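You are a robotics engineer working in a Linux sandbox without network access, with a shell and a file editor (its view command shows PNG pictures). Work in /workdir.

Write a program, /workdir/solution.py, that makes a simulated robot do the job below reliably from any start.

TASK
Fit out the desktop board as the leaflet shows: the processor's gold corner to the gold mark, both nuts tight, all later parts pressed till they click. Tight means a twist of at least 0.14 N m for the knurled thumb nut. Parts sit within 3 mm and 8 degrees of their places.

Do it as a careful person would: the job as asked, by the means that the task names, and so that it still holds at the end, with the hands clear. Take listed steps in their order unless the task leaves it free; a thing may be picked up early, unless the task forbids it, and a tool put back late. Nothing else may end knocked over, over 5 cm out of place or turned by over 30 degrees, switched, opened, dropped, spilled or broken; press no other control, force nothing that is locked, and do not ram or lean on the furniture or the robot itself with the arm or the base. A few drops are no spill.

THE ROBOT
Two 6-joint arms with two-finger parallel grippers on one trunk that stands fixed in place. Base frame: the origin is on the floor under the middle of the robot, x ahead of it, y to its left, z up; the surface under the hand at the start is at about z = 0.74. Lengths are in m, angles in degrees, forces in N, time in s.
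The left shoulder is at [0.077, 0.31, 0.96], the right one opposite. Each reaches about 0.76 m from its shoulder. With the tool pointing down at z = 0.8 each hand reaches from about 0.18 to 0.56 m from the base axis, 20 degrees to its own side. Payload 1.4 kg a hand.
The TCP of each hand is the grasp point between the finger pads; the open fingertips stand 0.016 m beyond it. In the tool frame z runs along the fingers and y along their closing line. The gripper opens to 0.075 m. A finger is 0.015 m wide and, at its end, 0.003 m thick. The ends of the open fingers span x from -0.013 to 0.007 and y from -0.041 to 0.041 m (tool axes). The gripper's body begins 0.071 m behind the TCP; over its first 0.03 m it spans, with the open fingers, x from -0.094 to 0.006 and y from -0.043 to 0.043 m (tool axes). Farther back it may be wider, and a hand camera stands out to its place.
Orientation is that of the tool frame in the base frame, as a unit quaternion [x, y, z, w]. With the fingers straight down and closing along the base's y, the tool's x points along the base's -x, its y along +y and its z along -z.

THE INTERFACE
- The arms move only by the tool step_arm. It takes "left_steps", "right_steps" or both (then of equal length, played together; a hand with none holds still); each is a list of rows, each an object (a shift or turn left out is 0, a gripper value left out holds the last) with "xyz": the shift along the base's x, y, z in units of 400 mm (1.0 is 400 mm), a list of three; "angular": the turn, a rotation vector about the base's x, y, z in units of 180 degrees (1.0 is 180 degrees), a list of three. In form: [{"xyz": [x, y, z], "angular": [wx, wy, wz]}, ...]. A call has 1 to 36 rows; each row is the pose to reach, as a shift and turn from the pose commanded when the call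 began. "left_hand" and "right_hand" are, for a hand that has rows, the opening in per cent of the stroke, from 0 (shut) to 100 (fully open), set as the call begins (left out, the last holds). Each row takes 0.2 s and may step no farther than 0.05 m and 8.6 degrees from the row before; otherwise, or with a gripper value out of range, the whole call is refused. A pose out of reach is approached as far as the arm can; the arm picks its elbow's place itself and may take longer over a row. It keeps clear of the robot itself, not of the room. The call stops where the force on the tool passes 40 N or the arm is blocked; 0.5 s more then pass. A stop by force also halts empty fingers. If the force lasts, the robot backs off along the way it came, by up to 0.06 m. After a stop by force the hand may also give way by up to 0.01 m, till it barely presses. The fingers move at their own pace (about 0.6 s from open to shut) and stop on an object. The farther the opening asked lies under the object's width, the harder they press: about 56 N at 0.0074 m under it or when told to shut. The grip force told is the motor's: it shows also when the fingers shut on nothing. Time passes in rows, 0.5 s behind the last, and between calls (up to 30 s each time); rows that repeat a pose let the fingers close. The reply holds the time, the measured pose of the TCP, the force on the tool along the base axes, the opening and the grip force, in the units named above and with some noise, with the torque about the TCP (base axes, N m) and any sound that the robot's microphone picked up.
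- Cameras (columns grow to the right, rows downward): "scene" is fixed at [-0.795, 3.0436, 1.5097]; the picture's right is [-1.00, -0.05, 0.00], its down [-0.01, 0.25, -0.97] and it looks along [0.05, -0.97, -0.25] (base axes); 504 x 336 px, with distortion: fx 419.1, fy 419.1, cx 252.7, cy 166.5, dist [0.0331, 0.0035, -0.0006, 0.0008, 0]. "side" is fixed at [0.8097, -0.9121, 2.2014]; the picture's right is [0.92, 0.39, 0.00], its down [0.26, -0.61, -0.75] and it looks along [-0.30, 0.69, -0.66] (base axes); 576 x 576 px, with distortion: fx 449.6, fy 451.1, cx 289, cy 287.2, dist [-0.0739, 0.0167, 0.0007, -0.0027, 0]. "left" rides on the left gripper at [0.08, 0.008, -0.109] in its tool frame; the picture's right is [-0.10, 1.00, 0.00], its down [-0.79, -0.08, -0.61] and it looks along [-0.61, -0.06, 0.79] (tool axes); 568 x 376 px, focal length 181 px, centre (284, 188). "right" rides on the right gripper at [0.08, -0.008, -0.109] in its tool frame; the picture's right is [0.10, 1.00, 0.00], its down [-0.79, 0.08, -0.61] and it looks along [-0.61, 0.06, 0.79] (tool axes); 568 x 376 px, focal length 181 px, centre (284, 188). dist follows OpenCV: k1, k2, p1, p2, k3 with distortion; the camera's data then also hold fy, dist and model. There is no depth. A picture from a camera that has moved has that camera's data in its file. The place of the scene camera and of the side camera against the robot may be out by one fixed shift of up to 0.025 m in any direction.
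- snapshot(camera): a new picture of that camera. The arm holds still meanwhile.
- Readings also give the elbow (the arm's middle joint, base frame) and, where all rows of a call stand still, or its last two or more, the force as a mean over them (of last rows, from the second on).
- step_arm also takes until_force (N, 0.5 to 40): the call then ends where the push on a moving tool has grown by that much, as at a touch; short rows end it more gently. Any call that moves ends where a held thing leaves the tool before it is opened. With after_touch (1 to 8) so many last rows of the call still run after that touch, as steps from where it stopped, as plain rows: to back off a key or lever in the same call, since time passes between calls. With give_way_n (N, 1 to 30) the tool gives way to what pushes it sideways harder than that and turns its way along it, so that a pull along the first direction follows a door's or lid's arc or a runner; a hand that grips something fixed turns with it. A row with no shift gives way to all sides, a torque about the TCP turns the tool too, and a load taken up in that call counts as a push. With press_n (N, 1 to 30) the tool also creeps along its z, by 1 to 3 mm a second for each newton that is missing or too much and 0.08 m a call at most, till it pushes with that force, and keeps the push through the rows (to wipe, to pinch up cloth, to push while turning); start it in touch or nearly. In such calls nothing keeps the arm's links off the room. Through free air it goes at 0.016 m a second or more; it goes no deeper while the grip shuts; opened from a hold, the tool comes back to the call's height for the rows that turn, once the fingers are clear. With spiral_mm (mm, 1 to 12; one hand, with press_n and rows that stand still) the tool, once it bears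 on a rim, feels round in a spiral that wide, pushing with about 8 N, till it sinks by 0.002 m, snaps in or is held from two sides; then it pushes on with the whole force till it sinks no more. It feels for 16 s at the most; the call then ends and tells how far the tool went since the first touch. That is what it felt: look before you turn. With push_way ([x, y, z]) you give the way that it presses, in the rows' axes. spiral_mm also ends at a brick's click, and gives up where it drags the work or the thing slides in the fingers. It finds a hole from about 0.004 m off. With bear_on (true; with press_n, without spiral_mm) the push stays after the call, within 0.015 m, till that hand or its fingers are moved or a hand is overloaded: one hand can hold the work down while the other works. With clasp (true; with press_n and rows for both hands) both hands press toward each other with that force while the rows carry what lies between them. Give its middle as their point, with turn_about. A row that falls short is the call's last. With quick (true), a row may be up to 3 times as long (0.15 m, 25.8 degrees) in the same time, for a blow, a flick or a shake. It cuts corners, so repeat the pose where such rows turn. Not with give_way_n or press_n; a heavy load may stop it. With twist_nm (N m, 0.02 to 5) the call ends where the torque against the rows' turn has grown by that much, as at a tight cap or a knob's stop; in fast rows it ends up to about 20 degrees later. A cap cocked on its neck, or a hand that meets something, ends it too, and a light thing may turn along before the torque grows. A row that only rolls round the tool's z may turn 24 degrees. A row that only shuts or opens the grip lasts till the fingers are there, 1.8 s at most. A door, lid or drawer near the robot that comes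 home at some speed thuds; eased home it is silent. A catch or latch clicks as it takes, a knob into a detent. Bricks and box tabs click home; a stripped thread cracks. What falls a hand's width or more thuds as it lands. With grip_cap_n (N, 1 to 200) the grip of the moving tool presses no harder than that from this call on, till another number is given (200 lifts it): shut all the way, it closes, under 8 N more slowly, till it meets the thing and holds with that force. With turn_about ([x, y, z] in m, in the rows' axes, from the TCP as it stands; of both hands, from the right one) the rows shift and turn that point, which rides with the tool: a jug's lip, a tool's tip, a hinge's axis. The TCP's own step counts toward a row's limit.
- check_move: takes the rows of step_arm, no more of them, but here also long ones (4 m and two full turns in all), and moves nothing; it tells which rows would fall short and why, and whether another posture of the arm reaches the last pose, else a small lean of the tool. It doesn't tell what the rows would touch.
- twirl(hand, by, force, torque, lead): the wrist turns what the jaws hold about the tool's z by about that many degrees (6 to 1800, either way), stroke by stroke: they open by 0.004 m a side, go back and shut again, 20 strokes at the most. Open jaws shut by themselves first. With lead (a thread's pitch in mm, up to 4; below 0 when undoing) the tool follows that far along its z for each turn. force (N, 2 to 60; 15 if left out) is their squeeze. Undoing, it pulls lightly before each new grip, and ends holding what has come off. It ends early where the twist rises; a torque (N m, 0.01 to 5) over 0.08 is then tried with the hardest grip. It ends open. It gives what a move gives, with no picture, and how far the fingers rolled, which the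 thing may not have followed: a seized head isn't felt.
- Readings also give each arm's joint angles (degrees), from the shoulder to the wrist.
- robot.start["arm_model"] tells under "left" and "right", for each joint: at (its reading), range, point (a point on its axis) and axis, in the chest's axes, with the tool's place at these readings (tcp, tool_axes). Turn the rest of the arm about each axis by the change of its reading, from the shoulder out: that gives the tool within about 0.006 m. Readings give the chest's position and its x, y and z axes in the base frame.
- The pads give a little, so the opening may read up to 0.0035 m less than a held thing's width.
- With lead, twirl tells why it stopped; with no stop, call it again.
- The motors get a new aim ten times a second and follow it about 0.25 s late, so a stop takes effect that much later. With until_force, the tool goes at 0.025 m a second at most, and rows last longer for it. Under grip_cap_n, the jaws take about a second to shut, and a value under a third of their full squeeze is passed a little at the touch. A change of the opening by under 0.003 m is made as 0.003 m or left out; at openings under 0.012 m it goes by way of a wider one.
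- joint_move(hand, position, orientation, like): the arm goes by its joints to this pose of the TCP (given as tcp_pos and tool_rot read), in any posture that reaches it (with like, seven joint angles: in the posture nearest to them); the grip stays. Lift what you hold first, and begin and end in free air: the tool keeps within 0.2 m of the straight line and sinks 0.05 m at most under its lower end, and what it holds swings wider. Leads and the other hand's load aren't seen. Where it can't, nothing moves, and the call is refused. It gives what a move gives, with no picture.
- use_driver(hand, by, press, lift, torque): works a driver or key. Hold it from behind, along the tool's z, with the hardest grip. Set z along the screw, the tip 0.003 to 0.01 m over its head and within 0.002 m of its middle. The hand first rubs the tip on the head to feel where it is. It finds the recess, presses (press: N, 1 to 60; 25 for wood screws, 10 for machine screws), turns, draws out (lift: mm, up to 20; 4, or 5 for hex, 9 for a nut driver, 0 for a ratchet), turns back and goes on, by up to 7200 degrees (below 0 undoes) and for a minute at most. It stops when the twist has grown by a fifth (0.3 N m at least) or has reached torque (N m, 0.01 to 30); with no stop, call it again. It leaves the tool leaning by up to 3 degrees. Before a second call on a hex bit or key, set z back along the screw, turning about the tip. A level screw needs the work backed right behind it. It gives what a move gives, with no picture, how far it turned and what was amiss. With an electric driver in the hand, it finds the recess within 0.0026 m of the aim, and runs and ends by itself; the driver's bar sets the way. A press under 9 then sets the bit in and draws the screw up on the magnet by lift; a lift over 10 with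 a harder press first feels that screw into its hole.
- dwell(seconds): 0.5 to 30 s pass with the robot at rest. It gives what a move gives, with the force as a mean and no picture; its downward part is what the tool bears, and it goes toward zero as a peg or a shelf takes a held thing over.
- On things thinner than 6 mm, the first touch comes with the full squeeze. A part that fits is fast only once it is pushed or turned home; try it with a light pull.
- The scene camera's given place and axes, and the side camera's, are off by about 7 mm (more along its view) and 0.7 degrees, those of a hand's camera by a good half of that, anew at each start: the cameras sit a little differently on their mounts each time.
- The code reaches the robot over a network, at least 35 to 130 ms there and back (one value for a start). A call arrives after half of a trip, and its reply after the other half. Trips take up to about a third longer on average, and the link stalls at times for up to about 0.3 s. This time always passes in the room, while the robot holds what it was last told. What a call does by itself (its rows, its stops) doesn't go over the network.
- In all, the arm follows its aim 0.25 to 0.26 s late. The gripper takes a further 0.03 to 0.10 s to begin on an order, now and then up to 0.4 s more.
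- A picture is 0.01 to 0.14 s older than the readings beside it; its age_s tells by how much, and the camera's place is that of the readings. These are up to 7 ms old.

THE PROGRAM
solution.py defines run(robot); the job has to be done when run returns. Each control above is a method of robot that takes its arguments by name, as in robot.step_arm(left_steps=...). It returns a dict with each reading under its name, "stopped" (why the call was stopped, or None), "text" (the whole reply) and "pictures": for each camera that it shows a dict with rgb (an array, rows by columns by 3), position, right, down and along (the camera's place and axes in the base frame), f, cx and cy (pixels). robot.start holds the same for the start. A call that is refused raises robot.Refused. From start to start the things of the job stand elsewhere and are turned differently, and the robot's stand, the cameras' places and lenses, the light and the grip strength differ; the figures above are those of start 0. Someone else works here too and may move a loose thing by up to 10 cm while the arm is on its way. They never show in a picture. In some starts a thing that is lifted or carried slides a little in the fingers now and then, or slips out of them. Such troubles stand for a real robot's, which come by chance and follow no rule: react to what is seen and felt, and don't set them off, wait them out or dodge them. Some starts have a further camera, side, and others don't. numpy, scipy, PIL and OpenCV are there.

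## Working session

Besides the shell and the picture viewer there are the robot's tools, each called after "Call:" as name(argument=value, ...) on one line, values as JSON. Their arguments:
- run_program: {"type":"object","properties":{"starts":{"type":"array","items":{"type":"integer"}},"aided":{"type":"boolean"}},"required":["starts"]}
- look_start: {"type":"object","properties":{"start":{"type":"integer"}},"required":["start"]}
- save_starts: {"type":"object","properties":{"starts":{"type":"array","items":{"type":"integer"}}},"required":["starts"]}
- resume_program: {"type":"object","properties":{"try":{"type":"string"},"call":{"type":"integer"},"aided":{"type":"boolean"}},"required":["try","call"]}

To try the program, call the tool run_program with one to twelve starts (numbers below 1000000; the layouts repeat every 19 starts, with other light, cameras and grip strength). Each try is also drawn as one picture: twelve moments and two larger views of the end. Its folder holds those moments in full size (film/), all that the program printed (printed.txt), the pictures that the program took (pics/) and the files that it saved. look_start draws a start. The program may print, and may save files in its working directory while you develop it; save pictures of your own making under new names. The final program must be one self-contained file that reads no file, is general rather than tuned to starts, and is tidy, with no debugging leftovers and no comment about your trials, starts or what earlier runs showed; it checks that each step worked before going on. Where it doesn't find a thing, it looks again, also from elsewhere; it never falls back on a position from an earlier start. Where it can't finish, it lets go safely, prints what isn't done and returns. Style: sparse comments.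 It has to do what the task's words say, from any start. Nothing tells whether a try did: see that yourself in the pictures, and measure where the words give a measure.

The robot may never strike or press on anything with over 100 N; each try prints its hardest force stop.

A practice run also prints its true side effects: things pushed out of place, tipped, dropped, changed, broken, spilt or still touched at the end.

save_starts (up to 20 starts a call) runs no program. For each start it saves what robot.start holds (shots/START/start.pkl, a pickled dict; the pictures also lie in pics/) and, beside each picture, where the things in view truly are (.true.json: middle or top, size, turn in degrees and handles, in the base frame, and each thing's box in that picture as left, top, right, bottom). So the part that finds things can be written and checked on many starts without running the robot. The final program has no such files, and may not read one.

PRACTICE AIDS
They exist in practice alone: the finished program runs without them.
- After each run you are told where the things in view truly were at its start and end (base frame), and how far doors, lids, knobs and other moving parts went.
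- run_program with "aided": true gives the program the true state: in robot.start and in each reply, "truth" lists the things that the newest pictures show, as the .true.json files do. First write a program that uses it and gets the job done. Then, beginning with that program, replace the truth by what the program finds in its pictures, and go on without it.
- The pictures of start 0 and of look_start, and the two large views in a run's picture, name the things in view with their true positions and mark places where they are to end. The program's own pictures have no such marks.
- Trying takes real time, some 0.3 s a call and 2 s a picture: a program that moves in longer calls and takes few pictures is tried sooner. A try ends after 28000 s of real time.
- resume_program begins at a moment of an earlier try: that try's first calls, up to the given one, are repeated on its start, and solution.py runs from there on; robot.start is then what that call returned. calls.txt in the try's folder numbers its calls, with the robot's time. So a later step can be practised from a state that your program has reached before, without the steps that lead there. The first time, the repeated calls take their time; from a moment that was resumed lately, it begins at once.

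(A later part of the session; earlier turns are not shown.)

```bash
cd /workdir && cat src/n_job.py
```

```text
# ---------------------------------------------------------------- the job

def squared(G, planned):
    """A measured grasp as the closing fingers leave it: centred between them and square to them."""
    miss = planned @ inv(G)
    slip, turned = ANCHOR - apply(miss, ANCHOR), -rotvec(miss[:3, :3])[1]
    return pose(ry(turned), ANCHOR + slip * (1, 0, 1)) @ shifted(planned, -ANCHOR)


def about(T, point, covariance):
    """The covariance of a pose from one about a point, both in the outer axes."""
    A = carry(T[:3, 3] - point)
    return A @ covariance @ A.T


def lying_doubt(part, T, across, up, tilt, yaw):
    return about(T, apply(T, part.model.middle), spread(np.array([across, across, up]), np.array([tilt, tilt, yaw])))


class Beside:
    """The room beside a hand that holds a part in the air."""

    def __init__(self, terrain, hand):
        self.terrain, self.hand, self.from_tool, self.from_part = terrain, hand, inv(hand.tool), inv(hand.load)

    def clearance(self, poses, balls):
        points, model = apply(poses, balls[:, :3]), self.hand.part.model
        beyond = abs(apply(self.from_part, points) - model.middle) - (model.high - model.low) / 2
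        gaps = np.min([*hand_distance(apply(self.from_tool, points), self.hand.opening), norm(np.maximum(beyond, 0))], 0)
        return np.minimum((gaps - balls[:, 3]).min(1), self.terrain.clearance(poses, balls))

    def way_out(self, T, opening):
        """How far open fingers have to draw back to be clear."""
        depths = np.arange(0.008, 0.06, 0.002)
        swept = np.vstack([opened(FINGER_BALLS, opening * share) for share in (0, 0.5, 1)])
        clear = self.clearance(T @ pose(p=-np.outer(depths, Z)), swept) > 0.005
        return depths[clear.argmax() if clear.any() else -1]


class Job:
    def __init__(self, robot):
        self.cal = Calibration({side: nominal_mount(side) for side in SIDE})
        self.hands = {side: Hand(robot, side, self.cal) for side in SIDE}
        for side, hand in self.hands.items():
            hand.other = self.hands[OTHER[side]]
        self.kinds, self.library, self.scene = [kind for step in leaflet() for kind in step], {}, None

    # ------------------------------------------------------------ looking

    def sight_fingers(self, view):
        """Tells the calibration where the camera sits, from the fingers in its picture."""
        camera, blocked = view.camera, view.blocked
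        view.camera, view.blocked = self.cal.mount(view.side), blocked | (np.arange(HEIGHT) >= 232)[:, None]
        fit = Fit(fingers(view.opening), np.eye(4), spread(8, 0.8), [view],
                  rounds=(1, 1) if self.cal.fingers[view.side] else (3, 2, 1, 1))
        if fit.share > 0.6:
            noise = np.linalg.inv(fit.information + np.linalg.inv(spread(30, 5))) + spread(0.2, 0.2)
            self.cal.add_fingers(view.side, inv(view.camera) @ fit.T, np.linalg.inv(noise))
            self.cal.solve()
        view.camera, view.blocked = camera, blocked

    def sight_board(self, hand):
        """Takes a picture for the calibration and for finding things."""
        view, cal = hand.look(), self.cal
        self.sight_fingers(view)
        hand.frame(view)
        if cal.sightings[hand.side]:
            fit = Fit(BOARD, cal.board, 4 * view.doubt, [view], view.hand, (2, 1, 1))
        else:
            fit = max((Fit(BOARD, cal.board, view.doubt, [view], view.hand, (3, 2, 2, 1, 1), T)
                       for T in search_board(view)[:2] + [cal.board]), key=lambda f: f.share)
        note('sight', hand.side, fit.share, fit.count)
        if fit.share > 0.55 and fit.count > 60:
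            cal.add_board(view, fit)
            view.board = inv(view.camera) @ fit.T
            cal.solve(3)
        return view

    def viewpoint(self, hand, terrain, target, distance):
        """The cost and the tool's pose for a steep, free view of a place."""
        radial, mount = np.arctan2(*(target - shoulder(hand.side))[1::-1]), self.cal.mount(hand.side)
        yaw, tilt, roll, off, far = [g.ravel() for g in np.meshgrid(
            np.arange(-30, 31, 30) * DEG, np.arange(-20, 61, 10) * DEG, np.arange(-105, 106, 35) * DEG,
            np.arange(5, 46, 10) * DEG, [1, 1.2, 1.45, 1.75, 2.1])]
        R = pointing(radial + yaw, tilt, roll)
        sight = (R @ np.c_[-np.sin(off), 0 * off, np.cos(off)][..., None])[..., 0]
        T = pose(R, target - sight * (distance * far)[:, None] - R @ mount[:3, 3])
        q, room = self.cal.reach(hand.side, T)
        cost = 4 * (1 + sight[:, 2]) + 2 * (far - 1) + 2 * (off - 22 * DEG) ** 2 + 0.1 * norm(q - hand.q) + 0.1 * abs(roll)
        ok = np.flatnonzero(room > 6 * DEG)
        ok = ok[np.argsort(cost[ok])][:600]
        ok = ok[terrain.clearance(T[ok], hand.balls(0.075)) > hand.ROOM]
        ray = target - sight[ok, None] * np.linspace(0.03, distance, 40)[:, None]
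        cost = cost[ok] + 3 * (terrain.distance(ray).min(1) < 0.003)
        return (cost.min(), T[ok[cost.argmin()]]) if len(ok) else (np.inf, None)

    def survey(self):
        cal, views = self.cal, []
        overhead = Terrain([], 0.83)
        self.hands['left'].drive([self.hands['left'].parking])
        for side in ('right', 'left'):
            hand, s = self.hands[side], SIDE[side]
            hand.travel(pose(pointing(-15 * s * DEG, 25 * DEG), (0.44, 0.09 * s - 0.05, 0.95)), overhead)
            views.append(self.sight_board(hand))
            for yaw, tilt, roll, (x, y, z) in ((45, 10, -50, (-0.07, 0.07, 0.9)), (10, 45, 20, (0.05, 0.09, 0.9)),
                                               (30, 15, 80, (-0.08, 0.1, 0.91))):
                T = pose(pointing(-s * yaw * DEG, tilt * DEG, -s * roll * DEG), cal.board[:3, 3] * (1, 1, 0) + (x, s * y, z))
                while cal.reach(side, T)[1] < 6 * DEG:
                    T = shifted(T, 0.03 * (shoulder(side) - T[:3, 3]) * (1, 1, 0))
                hand.travel(T, overhead)
                views.append(self.sight_board(hand))
            if len(cal.sightings[side]) < 2:
                raise Stuck('the board was not found')
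            terrain = Terrain([(Model([box((170, 400), 640, (0, 300), WHITE)]), cal.board)], 0.825)
            for x, y in ((0.12, 0.2), (0.1, 0.37), (-0.16, 0.33), (-0.17, 0.1)):
                hand.travel(self.viewpoint(hand, terrain, apply(cal.board, np.array([x, s * y, -0.01])), 0.23)[1], terrain)
                views.append(self.sight_board(hand))
            hand.park(terrain)
        for view in views:
            self.hands[view.side].frame(view)
        self.scene = Scene(cal.board, self.kinds, views)
        self.scene.find([part for part in self.scene.parts if part.T is None], views)

    def glance(self, place, distance):
        """A picture of a place from close by, with the free hand that sees it best."""
        terrain = self.scene.terrain()
        (_, T), hand = min(((self.viewpoint(hand, terrain, place, distance), hand) for hand in self.hands.values()
                            if hand.part is None), key=lambda o: o[0][0] + norm(place - shoulder(o[1].side)))
        if T is None:
            return None
        self.go(hand, T, terrain, 0.075)
        return self.look(hand)

    def go(self, hand, T, terrain, opening=None):
        hand.other.park(terrain)
        hand.travel(T, terrain, opening)

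    def examine(self, part, view):
        """Sets the part's pose from a close picture. Tells whether it is there."""
        scene, kind = self.scene, part.kind
        if part.state == 'home':
            fits = [(scene.measure(part, part.T, lying_doubt(part, part.T, 3, 0.7, 0.5, 2), [view]), 1)]
        else:
            found = scene.search(kind, [view], part.middle, 0.006 + 0.15 * kind.radius, scene.hider([part]), 4)
            poses = [(scene.settle(kind, T), share) for T, _, share in found if share > max(0.15, found[0][2] - 0.25)]
            fits = [(scene.measure(part, T, lying_doubt(part, T, 3, 0.7, 1.5, 6), [view]), share) for T, share in poses]
        note('examine', kind.name, [(f.share, f.count, share) for f, share in fits], view=view, show=[(part.model, f.T) for f, _ in fits])
        fit, _ = max(fits, key=lambda f: f[0].share + 0.5 * f[1], default=(None, 0))
        if fit is None or fit.share < 0.4:
            return False
        part.T = fit.T
        return True

    def locate(self, part):
        for _ in range(3):
            if part.T is not None:
                view = self.glance(part.middle, 0.125 + 0.7 * part.kind.radius)
                if self.examine(part, view):
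                    return
                part.state = 'loose'
                self.scene.find([part], [view])
        raise Stuck('the %s was not found' % part.kind.name)

    # ------------------------------------------------------------ taking hold

    def grasps(self, kind):
        if kind not in self.library:
            self.library = {kind: grasps_of(kind)}
        return self.library[kind]

    def widest(self, T, width, terrain, least):
        """The widest opening up to 16 mm over a width that leaves the fingers room."""
        slacks = np.linspace(least, 0.016, 6)
        room = terrain.clearance(shifted(T, 0.004 * Z), opened(FINGER_BALLS, width + slacks))
        return min(width + slacks[np.argmax(np.minimum(np.minimum(room, 0.006), slacks / 2) + 0.01 * slacks)], 0.075)

    def approach(self, hand, part, grasp, room, way, depth, doubt, around):
        """Brings the open fingers round a part from depth away. Tells whether the part was there."""
        for tries in range(7):
            view = self.look(hand)
            fit = Fit(part.model, part.T, doubt(part.T), [view], view.hand + around, (1, 1) if tries else (2, 1, 1))
            note('again', fit.share, fit.count, difference(fit.T, part.T), view=view, show=[(part.model, fit.T)])
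            if fit.share < 0.3:
                return False
            part.T = fit.T
            T = part.T @ inv(grasp.G[0])
            hand.run_in(T, room, way, depth)
            miss = apply(inv(T) @ hand.tool, ANCHOR) - ANCHOR
            note('arrive', miss)
            if norm(miss * (1, 0.4, 1)) < 0.0012 + 0.0002 * tries or tries == 6:
                return True
            hand.glide(shifted(T, -way * (depth + 0.008)), 0.012)

    def close(self, hand, part, grasp):
        hand.grip(0)
        note('shut', hand.opening, grasp.width, hand.reply[hand.side + '_finger_force'])
        if not -0.005 < hand.opening - grasp.width[0] < 0.003 or hand.opening < 0.0004:
            return False
        hand.part, part.state = part, 'held'
        hand.grasp = Grasps(squared(inv(hand.tool) @ part.T, grasp.G[0])[None], grasp.width, grasp.cost)
        hand.prior = hand.grasp.G[0].copy()
        return True

    def pick(self, part, planner):
        """Takes the part from where it lies. Tells the hand that holds it, if one does."""
        grasps, scene, kind = planner.grasps, self.scene, part.kind
        around, terrain = planner.terrain, scene.terrain()
        poses = part.T @ kind.twins[:1 if kind.turns else None]
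        rated = {side: rate_stations(self.cal, side, grasps, poses, around, PICKING) for side in SIDE}
        step = planner.best({side: (grasps, rated[side][0] + grasps.cost, planner.ends[side] - grasps.cost) for side in SIDE})
        if step.side is None:
            raise Stuck('there is no way to get the %s to its place' % kind.name)
        hand, width = self.hands[step.side], step.grasp.width[0]
        part.T = poses[rate_stations(self.cal, step.side, step.grasp, poses, around, PICKING)[1][0]]
        T = part.T @ inv(step.grasp.G[0])
        opening = self.widest(T, width, around, PICKING)
        depth = np.arange(0.008, 0.07, 0.004)
        depth = depth[np.argmax(terrain.clearance(shifted(T, np.outer(depth, Z)), hand_balls(opening + 0.004)) - 0.007 > -depth / 15)]
        depth = max(depth, apply(part.T, kind.hull)[:, 2].max() - apply(T, FINGER_BALLS[:, :3])[:, 2].min() + 0.003)
        note('pick', kind.name, step.side, step.cost, T, width, opening, depth, step.taker is not None)
        self.go(hand, shifted(T, (depth + 0.012) * Z), terrain, opening)
        if not self.approach(hand, part, step.grasp, terrain, -Z, depth, lambda T: lying_doubt(part, T, 2, 0.8, 0.7, 1.5), scene.around([part])):
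            return None
        held = self.close(hand, part, step.grasp)
        if not held:
            hand.grip(opening)
        hand.glide(shifted(hand.tool, (depth + 0.012) * Z))
        return hand if held else None

    def in_hand(self, hand, view, around):
        """Measures how the hand holds its part."""
        axes, fits = np.kron(np.eye(2), view.tool[:3, :3]), []
        for size, rounds in ((1, (1, 1)), (4, (3, 2, 1, 1))):
            T = view.tool @ hand.prior
            doubt = axes @ spread(np.array([1.2 * size, 0.4, size]), np.array([0.5, 2 * size, 0.5])) @ axes.T
            fits.append(Fit(hand.part.model, T, about(T, apply(view.tool, ANCHOR), doubt), [view], view.hand + around, rounds))
            if fits[0].share > 0.65:
                break
        fit = max(fits, key=lambda f: f.share + 0.1 * (f is fits[0]))
        note('in hand', [(f.share, f.count) for f in fits], difference(inv(view.tool) @ fit.T, hand.prior), view=view,
             show=[(hand.part.model, fit.T)])
        hand.grasp.G[0] = inv(view.tool) @ fit.T
        if fit is not fits[0]:
            hand.prior = hand.grasp.G[0].copy()
        return fit

    def hand_over(self, giver, step, terrain):
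        """Passes the part to the other hand. Tells the hand that then holds it."""
        taker, part, scene = giver.other, giver.part, self.scene
        self.go(giver, step.meeting, terrain)
        self.in_hand(giver, giver.look(), scene.around())
        part.T, width = giver.load, step.taker.width[0]
        T = part.T @ inv(step.taker.G[0])
        opening, room = min(width + HANDING, 0.075), Beside(terrain, giver)
        depth = room.way_out(T, opening)
        note('hand over', giver.side, giver.tool, T, width, depth, hands_apart(giver.grasp, step.taker))
        taker.travel(T @ pose(p=-max(STAND_OFF, depth + 0.015) * Z), terrain, opening)
        doubt = lambda T: about(T, apply(T, part.model.middle), spread(1.8, 1.2))
        taken = self.approach(taker, part, step.taker, room, T[:3, 2], depth, doubt, scene.around()) and self.close(taker, part, step.taker)
        keeper, leaver = (taker, giver) if taken else (giver, taker)
        leaver.part = None
        leaver.grip(min((giver.grasp.width[0] if taken else width) + HANDING, 0.075))
        depth = Beside(terrain, keeper).way_out(leaver.tool, leaver.opening)
        leaver.glide(leaver.tool @ pose(p=-max(STAND_OFF, depth + 0.015) * Z))
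        leaver.park(terrain)
        return keeper

    # ------------------------------------------------------------ seating

    def board_in(self, hand, view):
        """The board's pose as this picture shows it."""
        scene = self.scene
        held = [] if hand.part is None else [(hand.part.model, view.tool @ hand.grasp.G[0])]
        fit = Fit(BOARD, scene.board, 4 * view.doubt + spread(0.5, 0.1), [view], view.hand + held + scene.things(), (2, 1, 1))
        note('board', fit.share, fit.count, difference(fit.T, scene.board))
        return fit

    def look(self, hand):
        """A picture taken in free air, which also serves the calibration."""
        view = hand.look()
        fit = self.board_in(hand, view)
        if fit.share > 0.6 and fit.count > 150:
            self.cal.add_board(view, fit)
            self.cal.solve(1)
            hand.frame(view)
        return view

    def sight_seat(self, hand, free=False):
        """Measures the held part and the board in one picture. Tells the board's pose."""
        view, scene = self.look(hand) if free else hand.look(), self.scene
        fit = self.board_in(hand, view)
        board = fit.T if fit.share > 0.5 else scene.board
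        seated = [(p.model, board @ inv(scene.board) @ p.T) for p in scene.parts if p.state == 'seated']
        self.in_hand(hand, view, [(BOARD, board)] + seated)
        return board

    def line_up(self, hand, entry, terrain, board):
        """Brings the part just over its entry, so that the shoulder alone will lower it in. Tells the board's pose."""
        def miss():
            point = apply(board, entry[:3, 3])
            swing, gap = jacobian(hand.side, hand.q, point)[:3, 1], hand.load[:3, 3] - point
            note('line up', (gap - swing * gap[2] / swing[2])[:2], gap[2])
            return norm(gap - swing * gap[2] / swing[2]) + max(-gap[2], 0) + max(gap[2] - 0.008, 0)

        for tries in range(10):
            q = self.cal.readings(hand.side, board @ entry @ inv(hand.grasp.G[0]))
            q[1] += 0.004 / jacobian(hand.side, q, apply(board, entry[:3, 3]))[2, 1]
            hand.run_in(self.cal.tool(hand.side, q), terrain)
            if miss() < 0.0011 + 0.0001 * tries:
                board = self.sight_seat(hand)
                if miss() < 0.0007 + 0.0001 * tries:
                    break
        return board

    def seat(self, hand, seat, terrain):
        part, kind = hand.part, hand.part.kind
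        entry = shifted(seat, kind.entry * Z)
        self.go(hand, shifted(self.scene.board @ entry, 0.02 * Z) @ inv(hand.grasp.G[0]), terrain)
        board = self.sight_seat(hand, True)
        for offset in SEARCH:
            board = self.line_up(hand, shifted(entry, offset), terrain, board)
            point, clicks = apply(board, seat[:3, 3]), hand.clicks
            height = lambda: hand.load[2, 3] - point[2]
            lowered = hand.sink(height() - kind.entry + 0.001, point)
            note('lowered', height())
            home = self.cal.readings(hand.side, board @ shifted(seat, offset + kind.stop * Z) @ inv(hand.grasp.G[0]))
            for force in (5, 10, 15, 20, 27)[:5 if kind.clicks else 2]:
                hand.push(-force * Z, point, lowered if force < 8 else home)
                note('push', force, height(), hand.force, hand.clicks - clicks)
                if hand.clicks > clicks:
                    break
            hand.relax()
            note('relaxed', height(), hand.force)
            board = self.sight_seat(hand)
            miss = difference(hand.load, board @ seat)
            note('seen', miss)
            if hand.clicks > clicks or not kind.clicks and miss[2] < (kind.entry + kind.stop) / 2 + 0.001:
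                return self.release(hand, self.scene.board @ shifted(seat, kind.stop * Z), terrain, 'seated')
            hand.glide(shifted(hand.tool, (kind.entry + 0.012 - height()) * Z))
        raise Stuck('the %s does not go into its place' % kind.name)

    def release(self, hand, T, terrain, state):
        part, hand.part, hand.droop = hand.part, None, np.zeros(6)
        hand.grip(self.widest(hand.tool, hand.grasp.width[0], terrain, LETTING_GO))
        part.T, part.state = T, state
        depth = apply(T, part.kind.hull)[:, 2].max() - apply(hand.tool, FINGER_BALLS[:, :3])[:, 2].min()
        hand.glide(shifted(hand.tool, (depth + 0.02) * Z))

    def fit_part(self, part, seat):
        kind, scene = part.kind, self.scene
        seats = seat @ kind.twins
        hand = None
        for _ in range(3):
            self.locate(part)
            planner = Planner(self.cal, self.grasps(kind), scene.board @ seats, scene.terrain([part]))
            hand = self.pick(part, planner)
            if hand:
                break
        else:
            raise Stuck('the %s could not be picked up' % kind.name)
        for _ in range(5):
            self.in_hand(hand, hand.look(), scene.around())
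            for short in (0, 0.002):
                cost, twin = rate_stations(self.cal, hand.side, hand.grasp, shifted(planner.seats, short * Z), planner.terrain, LETTING_GO)
                if np.isfinite(cost[0]):
                    break
            step = planner.best({hand.side: (hand.grasp, np.zeros(1), cost + 1500 * short)})
            note('next', cost, short, step.cost, step.taker is not None)
            if step.side is None:
                raise Stuck('there is no way to get the %s to its place' % kind.name)
            if step.taker is None:
                break
            hand = self.hand_over(hand, step, planner.terrain)
        self.seat(hand, seats[twin[0]], planner.terrain)
        if kind.stop:
            part.seat, part.turns = seat, 0
            others = [p for p in scene.parts if p.kind is kind and p is not part and p.state == 'seated']
            for nut in [part] + others:
                self.screw(nut, MOST_TURNS if others else LOOSE_TURNS)

    # ------------------------------------------------------------ turning a nut

    def strokes(self, part, home):
        """The hand that can turn a nut the farthest at one go, and its poses in the nut's frame from first to last."""
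        terrain, found = self.scene.terrain([part]), []
        for hand, depth, tilt in itertools.product(self.hands.values(), (0.012, 0.009, 0.006), np.arange(-20, 51, 5) * DEG):
            radial = np.arctan2(*(home[:3, 3] - shoulder(hand.side))[1::-1])
            R = pointing(radial + np.arange(22, -23, -1) * STROKE_STEP, tilt)
            T = pose(R, home[:3, 3] + (part.model.high[2] - depth) * Z - R @ ANCHOR)
            room = np.minimum(*[self.cal.reach(hand.side, shifted(T, rise * Z))[1] for rise in (0, 0.03)])
            free = terrain.clearance(T, hand_balls(NUT_OPENING))
            ease = np.minimum(room / (20 * DEG), free / 0.008)
            for count in (7, 11, 15, 19):
                least = np.lib.stride_tricks.sliding_window_view(ease, count).min(1)
                if least.max() > 0.2:
                    worth = np.log(count) - 2 * lack(least.max(), 1) + 60 * depth - 0.4 * abs(tilt)
                    found.append((worth, hand, inv(home) @ T[least.argmax():][:count]))
        if not found:
            raise Stuck('the nut is out of reach')
        return max(found, key=lambda f: f[0])[1:]

    def screw(self, part, most):
        """Turns a nut stroke by stroke, till it has made so many turns or is tight."""
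        home = self.scene.board @ part.seat
        hand, stroke = self.strokes(part, home)
        terrain, stops = self.scene.terrain(), 0
        height = lambda: max(part.kind.stop - PITCH * part.turns, 0)
        note('strokes', hand.side, len(stroke), home @ stroke[0])
        self.go(hand, shifted(home @ stroke[0], (height() + 0.03) * Z), terrain, NUT_OPENING)
        fit = self.board_in(hand, self.look(hand))
        place = pose(home[:3, :3], apply(fit.T, part.seat[:3, 3])) if fit.share > 0.5 else home
        hand.run_in(shifted(place @ stroke[0], height() * Z), terrain, -Z, 0.02)
        while True:
            path = [self.cal.readings(hand.side, T) for T in shifted(place @ stroke, height() * Z)]
            gap = hand.tool[:3, 3] - self.cal.tool(hand.side, path[0])[:3, 3]
            hand.grip(0)
            start = hand.tool
            aims = [aim + hand.bearing(-3 * Z, place[:3, 3], q) - hand.aim_for(q) for aim, q in zip(hand.ahead(path), path[1:])]
            reply = hand.drive(aims, twist_nm=0.2 + 0.08 * stops)
            turned = -difference(hand.tool, start)[5]
            part.turns += turned / (2 * np.pi)
            note('stroke', gap, hand.opening, turned / DEG, reply[hand.side + '_ft_torque'][2] * 100, part.turns)
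            stops = stops + 1 if 'torque' in (reply['stopped'] or '') else 0
            if stops == 2 or part.turns > most:
                break
            back = path[:max(int(turned / STROKE_STEP), 1)][::-1]
            hand.drive([hand.aim_for(hand.q)] * 3 + hand.ahead([hand.q] + back), opening=NUT_OPENING)
        hand.drive([hand.aim_for(hand.q)] * 3, opening=NUT_OPENING)
        hand.glide(shifted(hand.tool, 0.035 * Z))
        part.T = shifted(home, height() * Z)
        if part.turns > MOST_TURNS:
            raise Stuck('a nut does not get tight')


NUT_OPENING, PITCH, STROKE_STEP, LOOSE_TURNS, MOST_TURNS = 0.032, 0.0008, 6.9 * DEG, 5.9, 12
SEARCH = MM * np.array([(0, 0, 0), (0, 0, 0), (1.5, 0, 0), (-1.5, 0, 0), (0, 1.5, 0), (0, -1.5, 0), (3, 0, 0), (-3, 0, 0)])
```

```bash
cd /workdir && cat src/m_hand.py src/f_arm.py src/z_dev.py
```

```text
# ---------------------------------------------------------------- moving a hand

class Stuck(Exception):
    """A step can't be finished."""


class Slipped(Exception):
    """A part has left the fingers."""


class Hand(Arm):
    """An arm with its gripper, camera and load, in true terms."""

    RUN = DEG * np.array([1.2, 2.5, 2.2, 2.2, 2, 2])
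    SIGNS = np.array(list(itertools.product((1, -1), repeat=6)))
    ROOM = 0.018

    def __init__(self, robot, side, cal):
        super().__init__(robot, side)
        self.cal, self.other, self.part, self.grasp = cal, None, None, None
        self.droop, self.runs, self.cast = np.zeros(6), 0, np.ones(3)
        self.parking = ik(side, pose(pointing(35 * SIDE[side] * DEG), (0.27, 0.45 * SIDE[side], 0.98)))[0]

    @property
    def tool(self):
        return self.cal.tool(self.side, self.q, self.lag)

    def tools(self, path):
        """Roughly the tool's poses along a path of readings."""
        error = self.cal.error(self.side, path[len(path) // 2])
        return shifted(fk(self.side, path + error), self.cal.base(self.side))

    @property
    def load(self):
        """The pose of the held part."""
        return self.tool @ self.grasp.G[0]

    def balls(self, opening=None):
        balls = hand_balls(self.opening if opening is None else opening)
        if self.part is None:
            return balls
        return np.vstack([balls, np.pad(apply(self.grasp.G[0], self.part.kind.hull), ((0, 0), (0, 1)))])

    def room(self, path, terrain, opening=None):
        """The distance from things and from the other arm, along a path of readings."""
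        tools, balls, other = self.tools(path), self.balls(opening), self.other
        links = np.pad(link_balls(self.side, path), ((0, 0), (0, 0), (0, 1)), constant_values=LINK_RADIUS)
        own = np.concatenate([np.dstack([apply(tools, balls[::3, :3]), np.tile(balls[::3, 3], (len(path), 1))]), links], 1)
        gaps = np.minimum(np.minimum(*hand_distance(apply(inv(other.tool), own[..., :3]), other.opening)),
                          norm(own[..., None, :3] - link_balls(other.side, other.q)).min(-1) - LINK_RADIUS)
        if other.part is not None:
            gaps = np.minimum(gaps, norm(own[..., None, :3] - apply(other.tool, other.balls()[-60::3, :3])).min(-1))
        trunk = norm(own[..., 3:-4, :2]) - 0.17
        return np.min([terrain.clearance(tools, balls), (gaps - own[..., 3]).min(1), trunk.min(1)], 0)

    def play(self, path, opening=None, **options):
        reply = super().play(path, opening, **options)
        if self.part is not None and opening is None and (self.opening < 0.0004 or 'left the' in (reply['stopped'] or '')):
            raise Slipped(self)
        return reply

    def drive(self, aims, **options):
        path = [self.aim]
        for aim in np.clip(aims, LOW - 1.5 * DEG, HIGH + 1.5 * DEG):
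            path += self.ramp(path[-1], aim)
        return self.play(path[1:], **options)

    def ahead(self, path):
        """The aims that lead the joints along a path against their friction."""
        sag, band = friction(self.side, path[0])
        pull, aims = np.clip((self.aim - self.q - self.droop - sag) / band, -1, 1), []
        for before, q in zip(path, path[1:]):
            pull = np.where(abs(q - before) < 0.02 * DEG, pull, np.sign(q - before))
            aims.append(self.aim_for(q, pull))
        return aims

    def aim_for(self, q, pull=0):
        sag, band = friction(self.side, q)
        return q + self.droop + sag + pull * band

    def line(self, start, end, step):
        """Readings along the straight way between two poses."""
        change = difference(end, start)
        shares = np.linspace(0, 1, 2 + int(max(norm(change[:3]) / step, norm(change[3:]) / (5 * DEG))))
        poses = np.array([moved(start, change * share) for share in shares])
        path = self.cal.reach(self.side, poses)[0]
        fixes = [self.cal.readings(self.side, poses[k]) - path[k] for k in (0, -1)]
        return path + fixes[0] + np.outer(shares, fixes[1] - fixes[0])

    def glide(self, T, step=0.008, **options):
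        path = self.line(self.tool, T, step)
        path[0] = self.q
        return self.drive(self.ahead(path), **options)

    def way_up(self, q, terrain, opening):
        """Readings from q upward to where the hand is well clear of everything."""
        start = self.tools(q[None])[0]
        for lean in (0, 0.5, 1.5):
            inward = (shoulder(self.side) - start[:3, 3]) * (1, 1, 0)
            path, reach = self.cal.reach(self.side, shifted(start, np.outer(np.arange(12) * 0.015, Z + lean * inward)))
            path += q - path[0]
            clear = terrain.clearance(self.tools(path), self.balls(opening)) > self.ROOM + 0.002
            if clear.any() and (reach[1:clear.argmax() + 1] > 0).all():
                return path[:clear.argmax() + 1]
        return path[:3]

    def route(self, start, goal, terrain, opening):
        """Readings from start to goal that keep clear, by way of others if need be."""
        def free(a, b):
            path = np.linspace(a, b, 3 + int(abs(b - a) @ (0.55, 0.55, 0.4, 0.25, 0.25, 0.15) / 0.02))
            return self.room(path, terrain, opening).min() > needed

        needed = min(self.ROOM, self.room(np.array([start, goal]), terrain, opening).min() - 0.002)
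        if free(start, goal):
            return [start, goal]
        chance = np.random.default_rng(0)
        rise = DEG * np.array([0, -22, 8, 0, 0, 0])
        for size in np.linspace(0.2, 3, 70):
            shake = chance.normal(size=(2, 6)) * DEG * (8, 5, 8, 10, 10, 15) * size
            ends = [start + (goal - start) * share for share in np.sort(chance.uniform(-0.1, 1.1, 2))]
            vias = np.clip(ends + rise * min(size, 1.3) + shake, np.maximum(LOW, -115 * DEG) + 8 * DEG, HIGH - 8 * DEG)
            if self.room(vias, terrain, opening).min() > needed and free(start, vias[0]) and free(vias[1], goal) and free(*vias):
                return [start, *vias, goal]
        raise Stuck('the %s arm finds no free way' % self.side)

    def travel(self, goal, terrain, opening=None):
        """Goes to a pose, or to joint readings, over everything on the way."""
        goal = goal if goal.ndim == 1 else self.cal.readings(self.side, goal)
        widest, self.droop, self.runs = max(self.opening, opening or 0), np.zeros(6), 0
        up, down = self.way_up(self.q, terrain, self.opening), self.way_up(goal, terrain, widest)[::-1]
        across = self.route(up[-1], down[0], terrain, widest)
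        aims = self.ahead([*up, *across[1:], *down[1:]])
        if opening is not None and len(up) > 1:
            self.drive(aims[:len(up) - 1])
            aims = aims[len(up) - 1:]
        if self.drive(aims, opening=opening)['stopped']:
            raise Stuck('the %s arm met something on its way' % self.side)

    def park(self, terrain):
        if abs(self.q - self.parking).max() > 8 * DEG:
            self.travel(self.parking, terrain)

    def run_in(self, T, terrain, way=-Z, length=0.0):
        """Comes to a pose along a way. Each joint takes a run at it, since short moves stick. Tells the readings aimed at."""
        path = self.line(shifted(T, -way * length), T, 0.004)
        moving = abs(path[-1] - path[0]) > 1 * DEG
        path[:, ~moving] = path[-1, ~moving]
        trend = self.cal.readings(self.side, T) - self.cal.readings(self.side, shifted(T, -way * max(length, 0.01)))
        signs = self.SIGNS[((self.SIGNS * trend > 0) | ~(moving | (np.arange(6) == 1) & (way[2] < -0.9))).all(1)]
        runs = signs * np.maximum(self.RUN - abs(path[-1] - path[0]), 0.3 * self.RUN)
        tools = self.tools((path[0] - runs[:, None] * np.array([0.3, 0.6, 1])[:, None]).reshape(-1, 6))
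        room = terrain.clearance(tools, self.balls()).reshape(len(runs), 3)
        back = tools[2::3, :3, 3] - T[:3, 3]
        cost = norm(np.cross(back, way)) + 0.5 * back @ way - 4 * np.minimum(room - (0.002, 0.004, 0.006), 0).sum(1)
        best = np.argmin(cost + (path[0, 2] - runs[:, 2] < LOW[2]))
        path += self.cal.readings(self.side, T, signs[best]) - path[-1]
        start = path[0] - runs[best]
        path = [*np.linspace(start, path[0], 5)[1:], *path[1:][:100 * bool(length)]]
        self.drive(self.ahead([self.q, start - runs[best] * 0.2]) * 2 + [self.aim_for(q, signs[best]) for q in path])
        note('run', self.side, path[-1], self.q, signs[best], self.aim, self.part and self.part.kind.name)
        self.runs += 1
        self.droop = self.droop + np.clip(path[-1] - self.q, -1.5 * DEG, 1.5 * DEG) / min(self.runs + 1, 4)

    def bearing(self, force, point, q):
        """The aim with which the arm, at the readings q, bears on a point with a force."""
        return self.aim_for(q) + jacobian(self.side, q, point)[:3].T @ force / STIFFNESS

    def push(self, force, point, q):
        """Presses down. What goes beyond the joints' lawful lag is left to the robot's own pressing."""
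        lag = abs(self.bearing(-Z, point, q) - self.aim_for(q)).max()
        own = min(force, 10 * DEG / lag)
        self.drive(np.linspace(self.aim, self.bearing(-own * Z, point, q), 4)[1:])
        if own < force:
            self.play([self.aim] * 8, press_n=min(force + 3, 30), push_way=[0, 0, -1])

    def relax(self):
        self.drive(np.linspace(self.aim, self.aim_for(self.q), 4)[1:])

    def sink(self, height, point):
        """Lowers a point with the shoulder alone, which leaves the other joints as they are."""
        shoulder_only = np.eye(6)[1]
        goal = self.q - shoulder_only * height / jacobian(self.side, self.q, point)[2, 1]
        self.drive([self.aim_for(q, shoulder_only) for q in np.linspace(self.q, goal, 4)[1:]])
        return goal

    def grip(self, opening, **options):
        self.play([self.aim] * 3, opening=opening, **options)

    def look(self):
        view, other = self.picture(), self.other
        view.other = other.tool, other.opening, link_balls(other.side, other.q)
        self.frame(view)
        return view

    def frame(self, view):
        """Places a picture's camera by the present calibration, and masks what it shows of the arms."""
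        view.doubt = self.cal.predict(view)
        if view.board is not None:
            view.camera = self.cal.board @ inv(view.board)
            view.tool = view.camera @ inv(self.cal.mount(self.side))
        tool, opening, links = view.other
        view.hand = [(fingers(view.opening), view.tool), (fingers(opening), tool)]
        corners = 0.04 * np.array(list(itertools.product((-1, 1), repeat=3)))
        bodies = bodies_of([(palm(opening), tool), (CAMERA_CASE, tool)]) + [centre + corners for centre in links]
        bodies = [body for body in bodies if apply(inv(view.camera), body)[:, 2].min() > 0]
        view.blocked = outline_mask(view.camera, bodies + bodies_of([(palm(view.opening), view.tool)]), 3)
        balance(view, self.cast, self.cal.board)
        self.cast = view.gain

# ---------------------------------------------------------------- driving the arms

FRICTION = DEG * np.array([[0.38, 0.485, 0.28, 0.75, 0.64, 0.66], [0, 0.091, 0.131, 0.29, 0, 0]])
SAG = -DEG * np.array([0, 0.016, 0.041, 0.15, 1, 0])
STIFFNESS = np.array([66, 66, 66, 30, 9, 9.])


def friction(side, q):
    """The middle and the half width of the band of aims that leave the joints at rest."""
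    load = weight_torque(side, q)
    return SAG * load, FRICTION[0] + FRICTION[1] * abs(load)


def read_pose(reply, side):
    return pose(Rotation.from_quat(reply[side + '_tool_rot']).as_matrix(), reply[side + '_tcp_pos'])


def nominal_mount(side):
    s = SIDE[side]
    axes = [[-0.0976 * s, -0.78687, -0.60936], [0.99523, -0.0769 * s, -0.0601 * s], [0.00043 * s, -0.61231, 0.79062]]
    return pose(Rotation.from_matrix(axes).as_matrix(), (0.08, 0.008 * s, -0.109))


def read_angles(reply, side):
    """The joint readings, sharpened by the finer reading of the tool's position."""
    a, s = np.array(reply[side + '_joint angles']) * DEG, SIDE[side]
    q = np.array([-s * a[0], a[1], a[3] - np.pi / 2, a[4], s * (a[5] - np.pi / 2), -s * a[6]])
    J = jacobian(side, q)[:3]
    return q + J.T @ np.linalg.solve(J @ J.T + 0.01 * np.eye(3), reply[side + '_tcp_pos'] - told_pose(side, q)[:3, 3])


class Arm:
    """One arm in the terms of its own readings: what it was told, and where it has got to."""

    BACKLASH = 0.15 * DEG

    def __init__(self, robot, side):
        self.robot, self.side = robot, side
        self.q = self.aim = read_angles(robot.start, side)
        self.lag, self.clicks = np.zeros(6), 0
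        self.take(robot.start)

    def take(self, reply, path=()):
        """Takes the readings. Which way each gear last turned is reckoned from the aims on the way."""
        q, last = read_angles(reply, self.side), self.q
        sag, band = friction(self.side, q)
        for aim in list(path) + [None]:
            now = q if aim is None else np.clip(last, aim - sag - band, aim - sag + band)
            if aim is None and len(path):
                now = np.where(abs(now - last) < 0.7 * DEG, np.where((now - last) * self.lag < 0, last, now), now)
            self.lag, last = np.clip(self.lag + (now - last) / self.BACKLASH, -1, 1), now
        self.q, self.reply = q, reply
        self.opening, self.force = reply[self.side + '_grip_width'], np.array(reply[self.side + '_ft_force'])

    def ramp(self, start, goal, pace=1.0):
        """Joint angles from start to goal in steps that one row allows."""
        ends = fk(self.side, np.linspace(start, goal, 9))
        length = norm(np.diff(ends[:, :3, 3], axis=0)).max() / 0.042
        angle = norm(rotvec(ends[1:, :3, :3] @ ends[:-1, :3, :3].transpose(0, 2, 1))).max() / (7.5 * DEG)
        rows = max(1, int(np.ceil(8 * max(length, angle, abs(goal - start).max() / (8 * 9 * DEG)) / pace)))
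        return list(np.linspace(start, goal, rows + 1)[1:])

    def play(self, path, opening=None, **options):
        for first in range(0, len(path), 36):
            part = np.array(path[first:first + 36])
            base = told_pose(self.side, self.aim)
            steps = [difference(T, base) for T in told_pose(self.side, part)]
            call = {self.side + '_steps': [{'xyz': list(s[:3] / 0.4), 'angular': list(s[3:] / np.pi)} for s in steps]}
            if opening is not None:
                call[self.side + '_hand'] = float(np.clip(opening / 0.075 * 100, 0, 100))
            reply = self.robot.step_arm(**call, **options)
            self.take(reply, part)
            self.aim = part[-1]
            self.clicks += 'click' in reply['text']
            if reply['stopped'] or 'press_n' in options:
                self.stay()
                break
        return reply

    def stay(self):
        """Makes the present pose the commanded one, which is unknown after a stop or a press."""
        position, orientation, like = [self.reply[self.side + key] for key in ('_tcp_pos', '_tool_rot', '_joint angles')]
        self.aim = self.q
        try:
            self.take(self.robot.joint_move(hand=self.side, position=position, orientation=orientation, like=like))
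        except self.robot.Refused:
            pass

    def picture(self):
        shot = self.robot.snapshot(camera=self.side)['pictures'][self.side]
        return View(self.side, shot['rgb'], self.q, self.lag, self.opening)


import pickle, time, os
np.set_printoptions(precision=2, suppress=True, linewidth=170)
LOG = []; NOW = [0, 0]; SHOTS = []
class Spy:
    def __init__(s, robot, n=0): s._r, s.start, s.Refused, s.n = robot, robot.start, robot.Refused, n
    def __getattr__(s, name):
        def call(**kw):
            s.n += 1
            r = getattr(s._r, name)(**kw)
            NOW[:] = s.n, r.get('t', NOW[1])
            t = ' | '.join(x for x in extra(r).split(' | ') if 'allow a turn' not in x and 'so far' not in x).replace('; the commanded pose is now the measured one','') if name != 'snapshot' else ''
            if t: note('!!', t[:300])
            LOG.append((s.n, name, {k: v for k, v in kw.items() if 'steps' not in k}, {k: v for k, v in r.items() if k != 'pictures'}))
            return r
        return call
    def __reduce__(s): return (int, (s.n,))
def extra(r):
    return ' | '.join(l for l in r['text'].split('\n') if not re.match(r'(t:|chest|(left|right)[_ ](tcp_pos|tool_rot|ft_|grip_w|finger_f|joint|elbow|mean))', l))
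def plain(o): return {k: v for k, v in o.__dict__.items()}
import sys,types
def _register():
    m=sys.modules['sol']=types.ModuleType('sol');m.__dict__.update(globals())
    for c in list(globals().values()):
        if isinstance(c,type) and c.__module__==__name__: c.__module__='sol'
        if isinstance(c,types.FunctionType) and c.__module__==__name__: c.__module__='sol'
def dump(o,name): _register();pickle.dump(o,open(name,'wb'))
class _Load(pickle.Unpickler):
    def find_class(s,m,n): return globals()[n] if m in('sol','__main__') and n in globals() else super().find_class(m,n)
def undump(name): _register();return _Load(open(name,'rb')).load()
def mmdeg(d): return np.r_[d[:3]*1e3,d[3:]/DEG]

def fmt(a):
    if isinstance(a,list) and a and isinstance(a[0],float): return ' '.join('%.1f'%x for x in a)+';'
    if isinstance(a,(list,tuple)): return '('+' '.join(fmt(x) for x in a)+')'
    if isinstance(a,np.ndarray):
        if a.shape==(4,4): return 'at%s z%s y%s'%((a[:3,3]*1e3).round().astype(int),a[:3,2].round(2),a[:3,1].round(2))
        if a.shape==(6,) and a.dtype.kind=='i': return ''.join('+' if x>0 else '-' for x in a)
        if a.shape==(6,): return str(mmdeg(a).round(1))
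        return str((a*1e3).round(1))+'mm' if a.dtype.kind=='f' and abs(a).max()<.09 else str(a.round(2))
    if isinstance(a,(float,np.floating)): return '%.1fmm'%(a*1e3) if 0<abs(a)<.09 else '%.2f'%a if abs(a)<20 else '%.0f'%a
    return str(a)
RUNS=[]
def note(*a,view=None,show=()):
    if a[0]=='run': return RUNS.append(a[1:])
    open('notes.txt','a').write('%d %.0fs '%tuple(NOW)+' '.join(fmt(x) for x in a)+'\n')
    if view is not None: SHOTS.append((NOW[0],a[0],dict(plain(view),hand=None,backdrop=None,strange=None,blocked=None),[([k.name for k in JOB[0].kinds if k.model is m],T) for m,T in show]))
JOB=[]
def save(job,name='state'):
    lib=job.library;job.library={}
    for v in job.scene.views if job.scene else []: v.backdrop=v.strange=None
    dump(job,name+'.pkl');job.library=lib;dump((SHOTS,LOG),'log.pkl');dump(RUNS,'runs.pkl');note('saved',name,'cpu %.0f'%time.process_time())
def resume(robot,path):
    KINDS=leaflet();job=undump(path);spy=Spy(robot,job.hands['left'].robot);JOB[:]=[job]
    for h in job.hands.values(): h.robot=spy
    for k in job.kinds:
        new=[n for st in KINDS for n in st if n.name==k.name][0];k.__dict__.update(new.__dict__)
    for p in job.scene.parts: p.model=p.kind.model
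    return job
def begin(robot):
    job=Job(Spy(robot));JOB[:]=[job];return job
def fit(job,name,k=0):
    part=[p for p in job.scene.parts if p.kind.name==name][k];job.fit_part(part,part.kind.seats[k]);save(job,'after_'+name.replace(' ','_')+str(k or ''))

def shot(view,name): cv2.imwrite(name+'.png',view.pixels[::-1,::-1,::-1])

def guard(job,f):
    import traceback
    try: f()
    except Exception as e: note('EXC',traceback.format_exc()[-500:] if not isinstance(e,Stuck) else repr(e));print('EXC',repr(e)[:200],NOW)
    save(job)
def nth(job,name,k):
    kind=[q for q in job.kinds if q.name==name][0];return [p for p in job.scene.parts if p.kind is kind][k]
```

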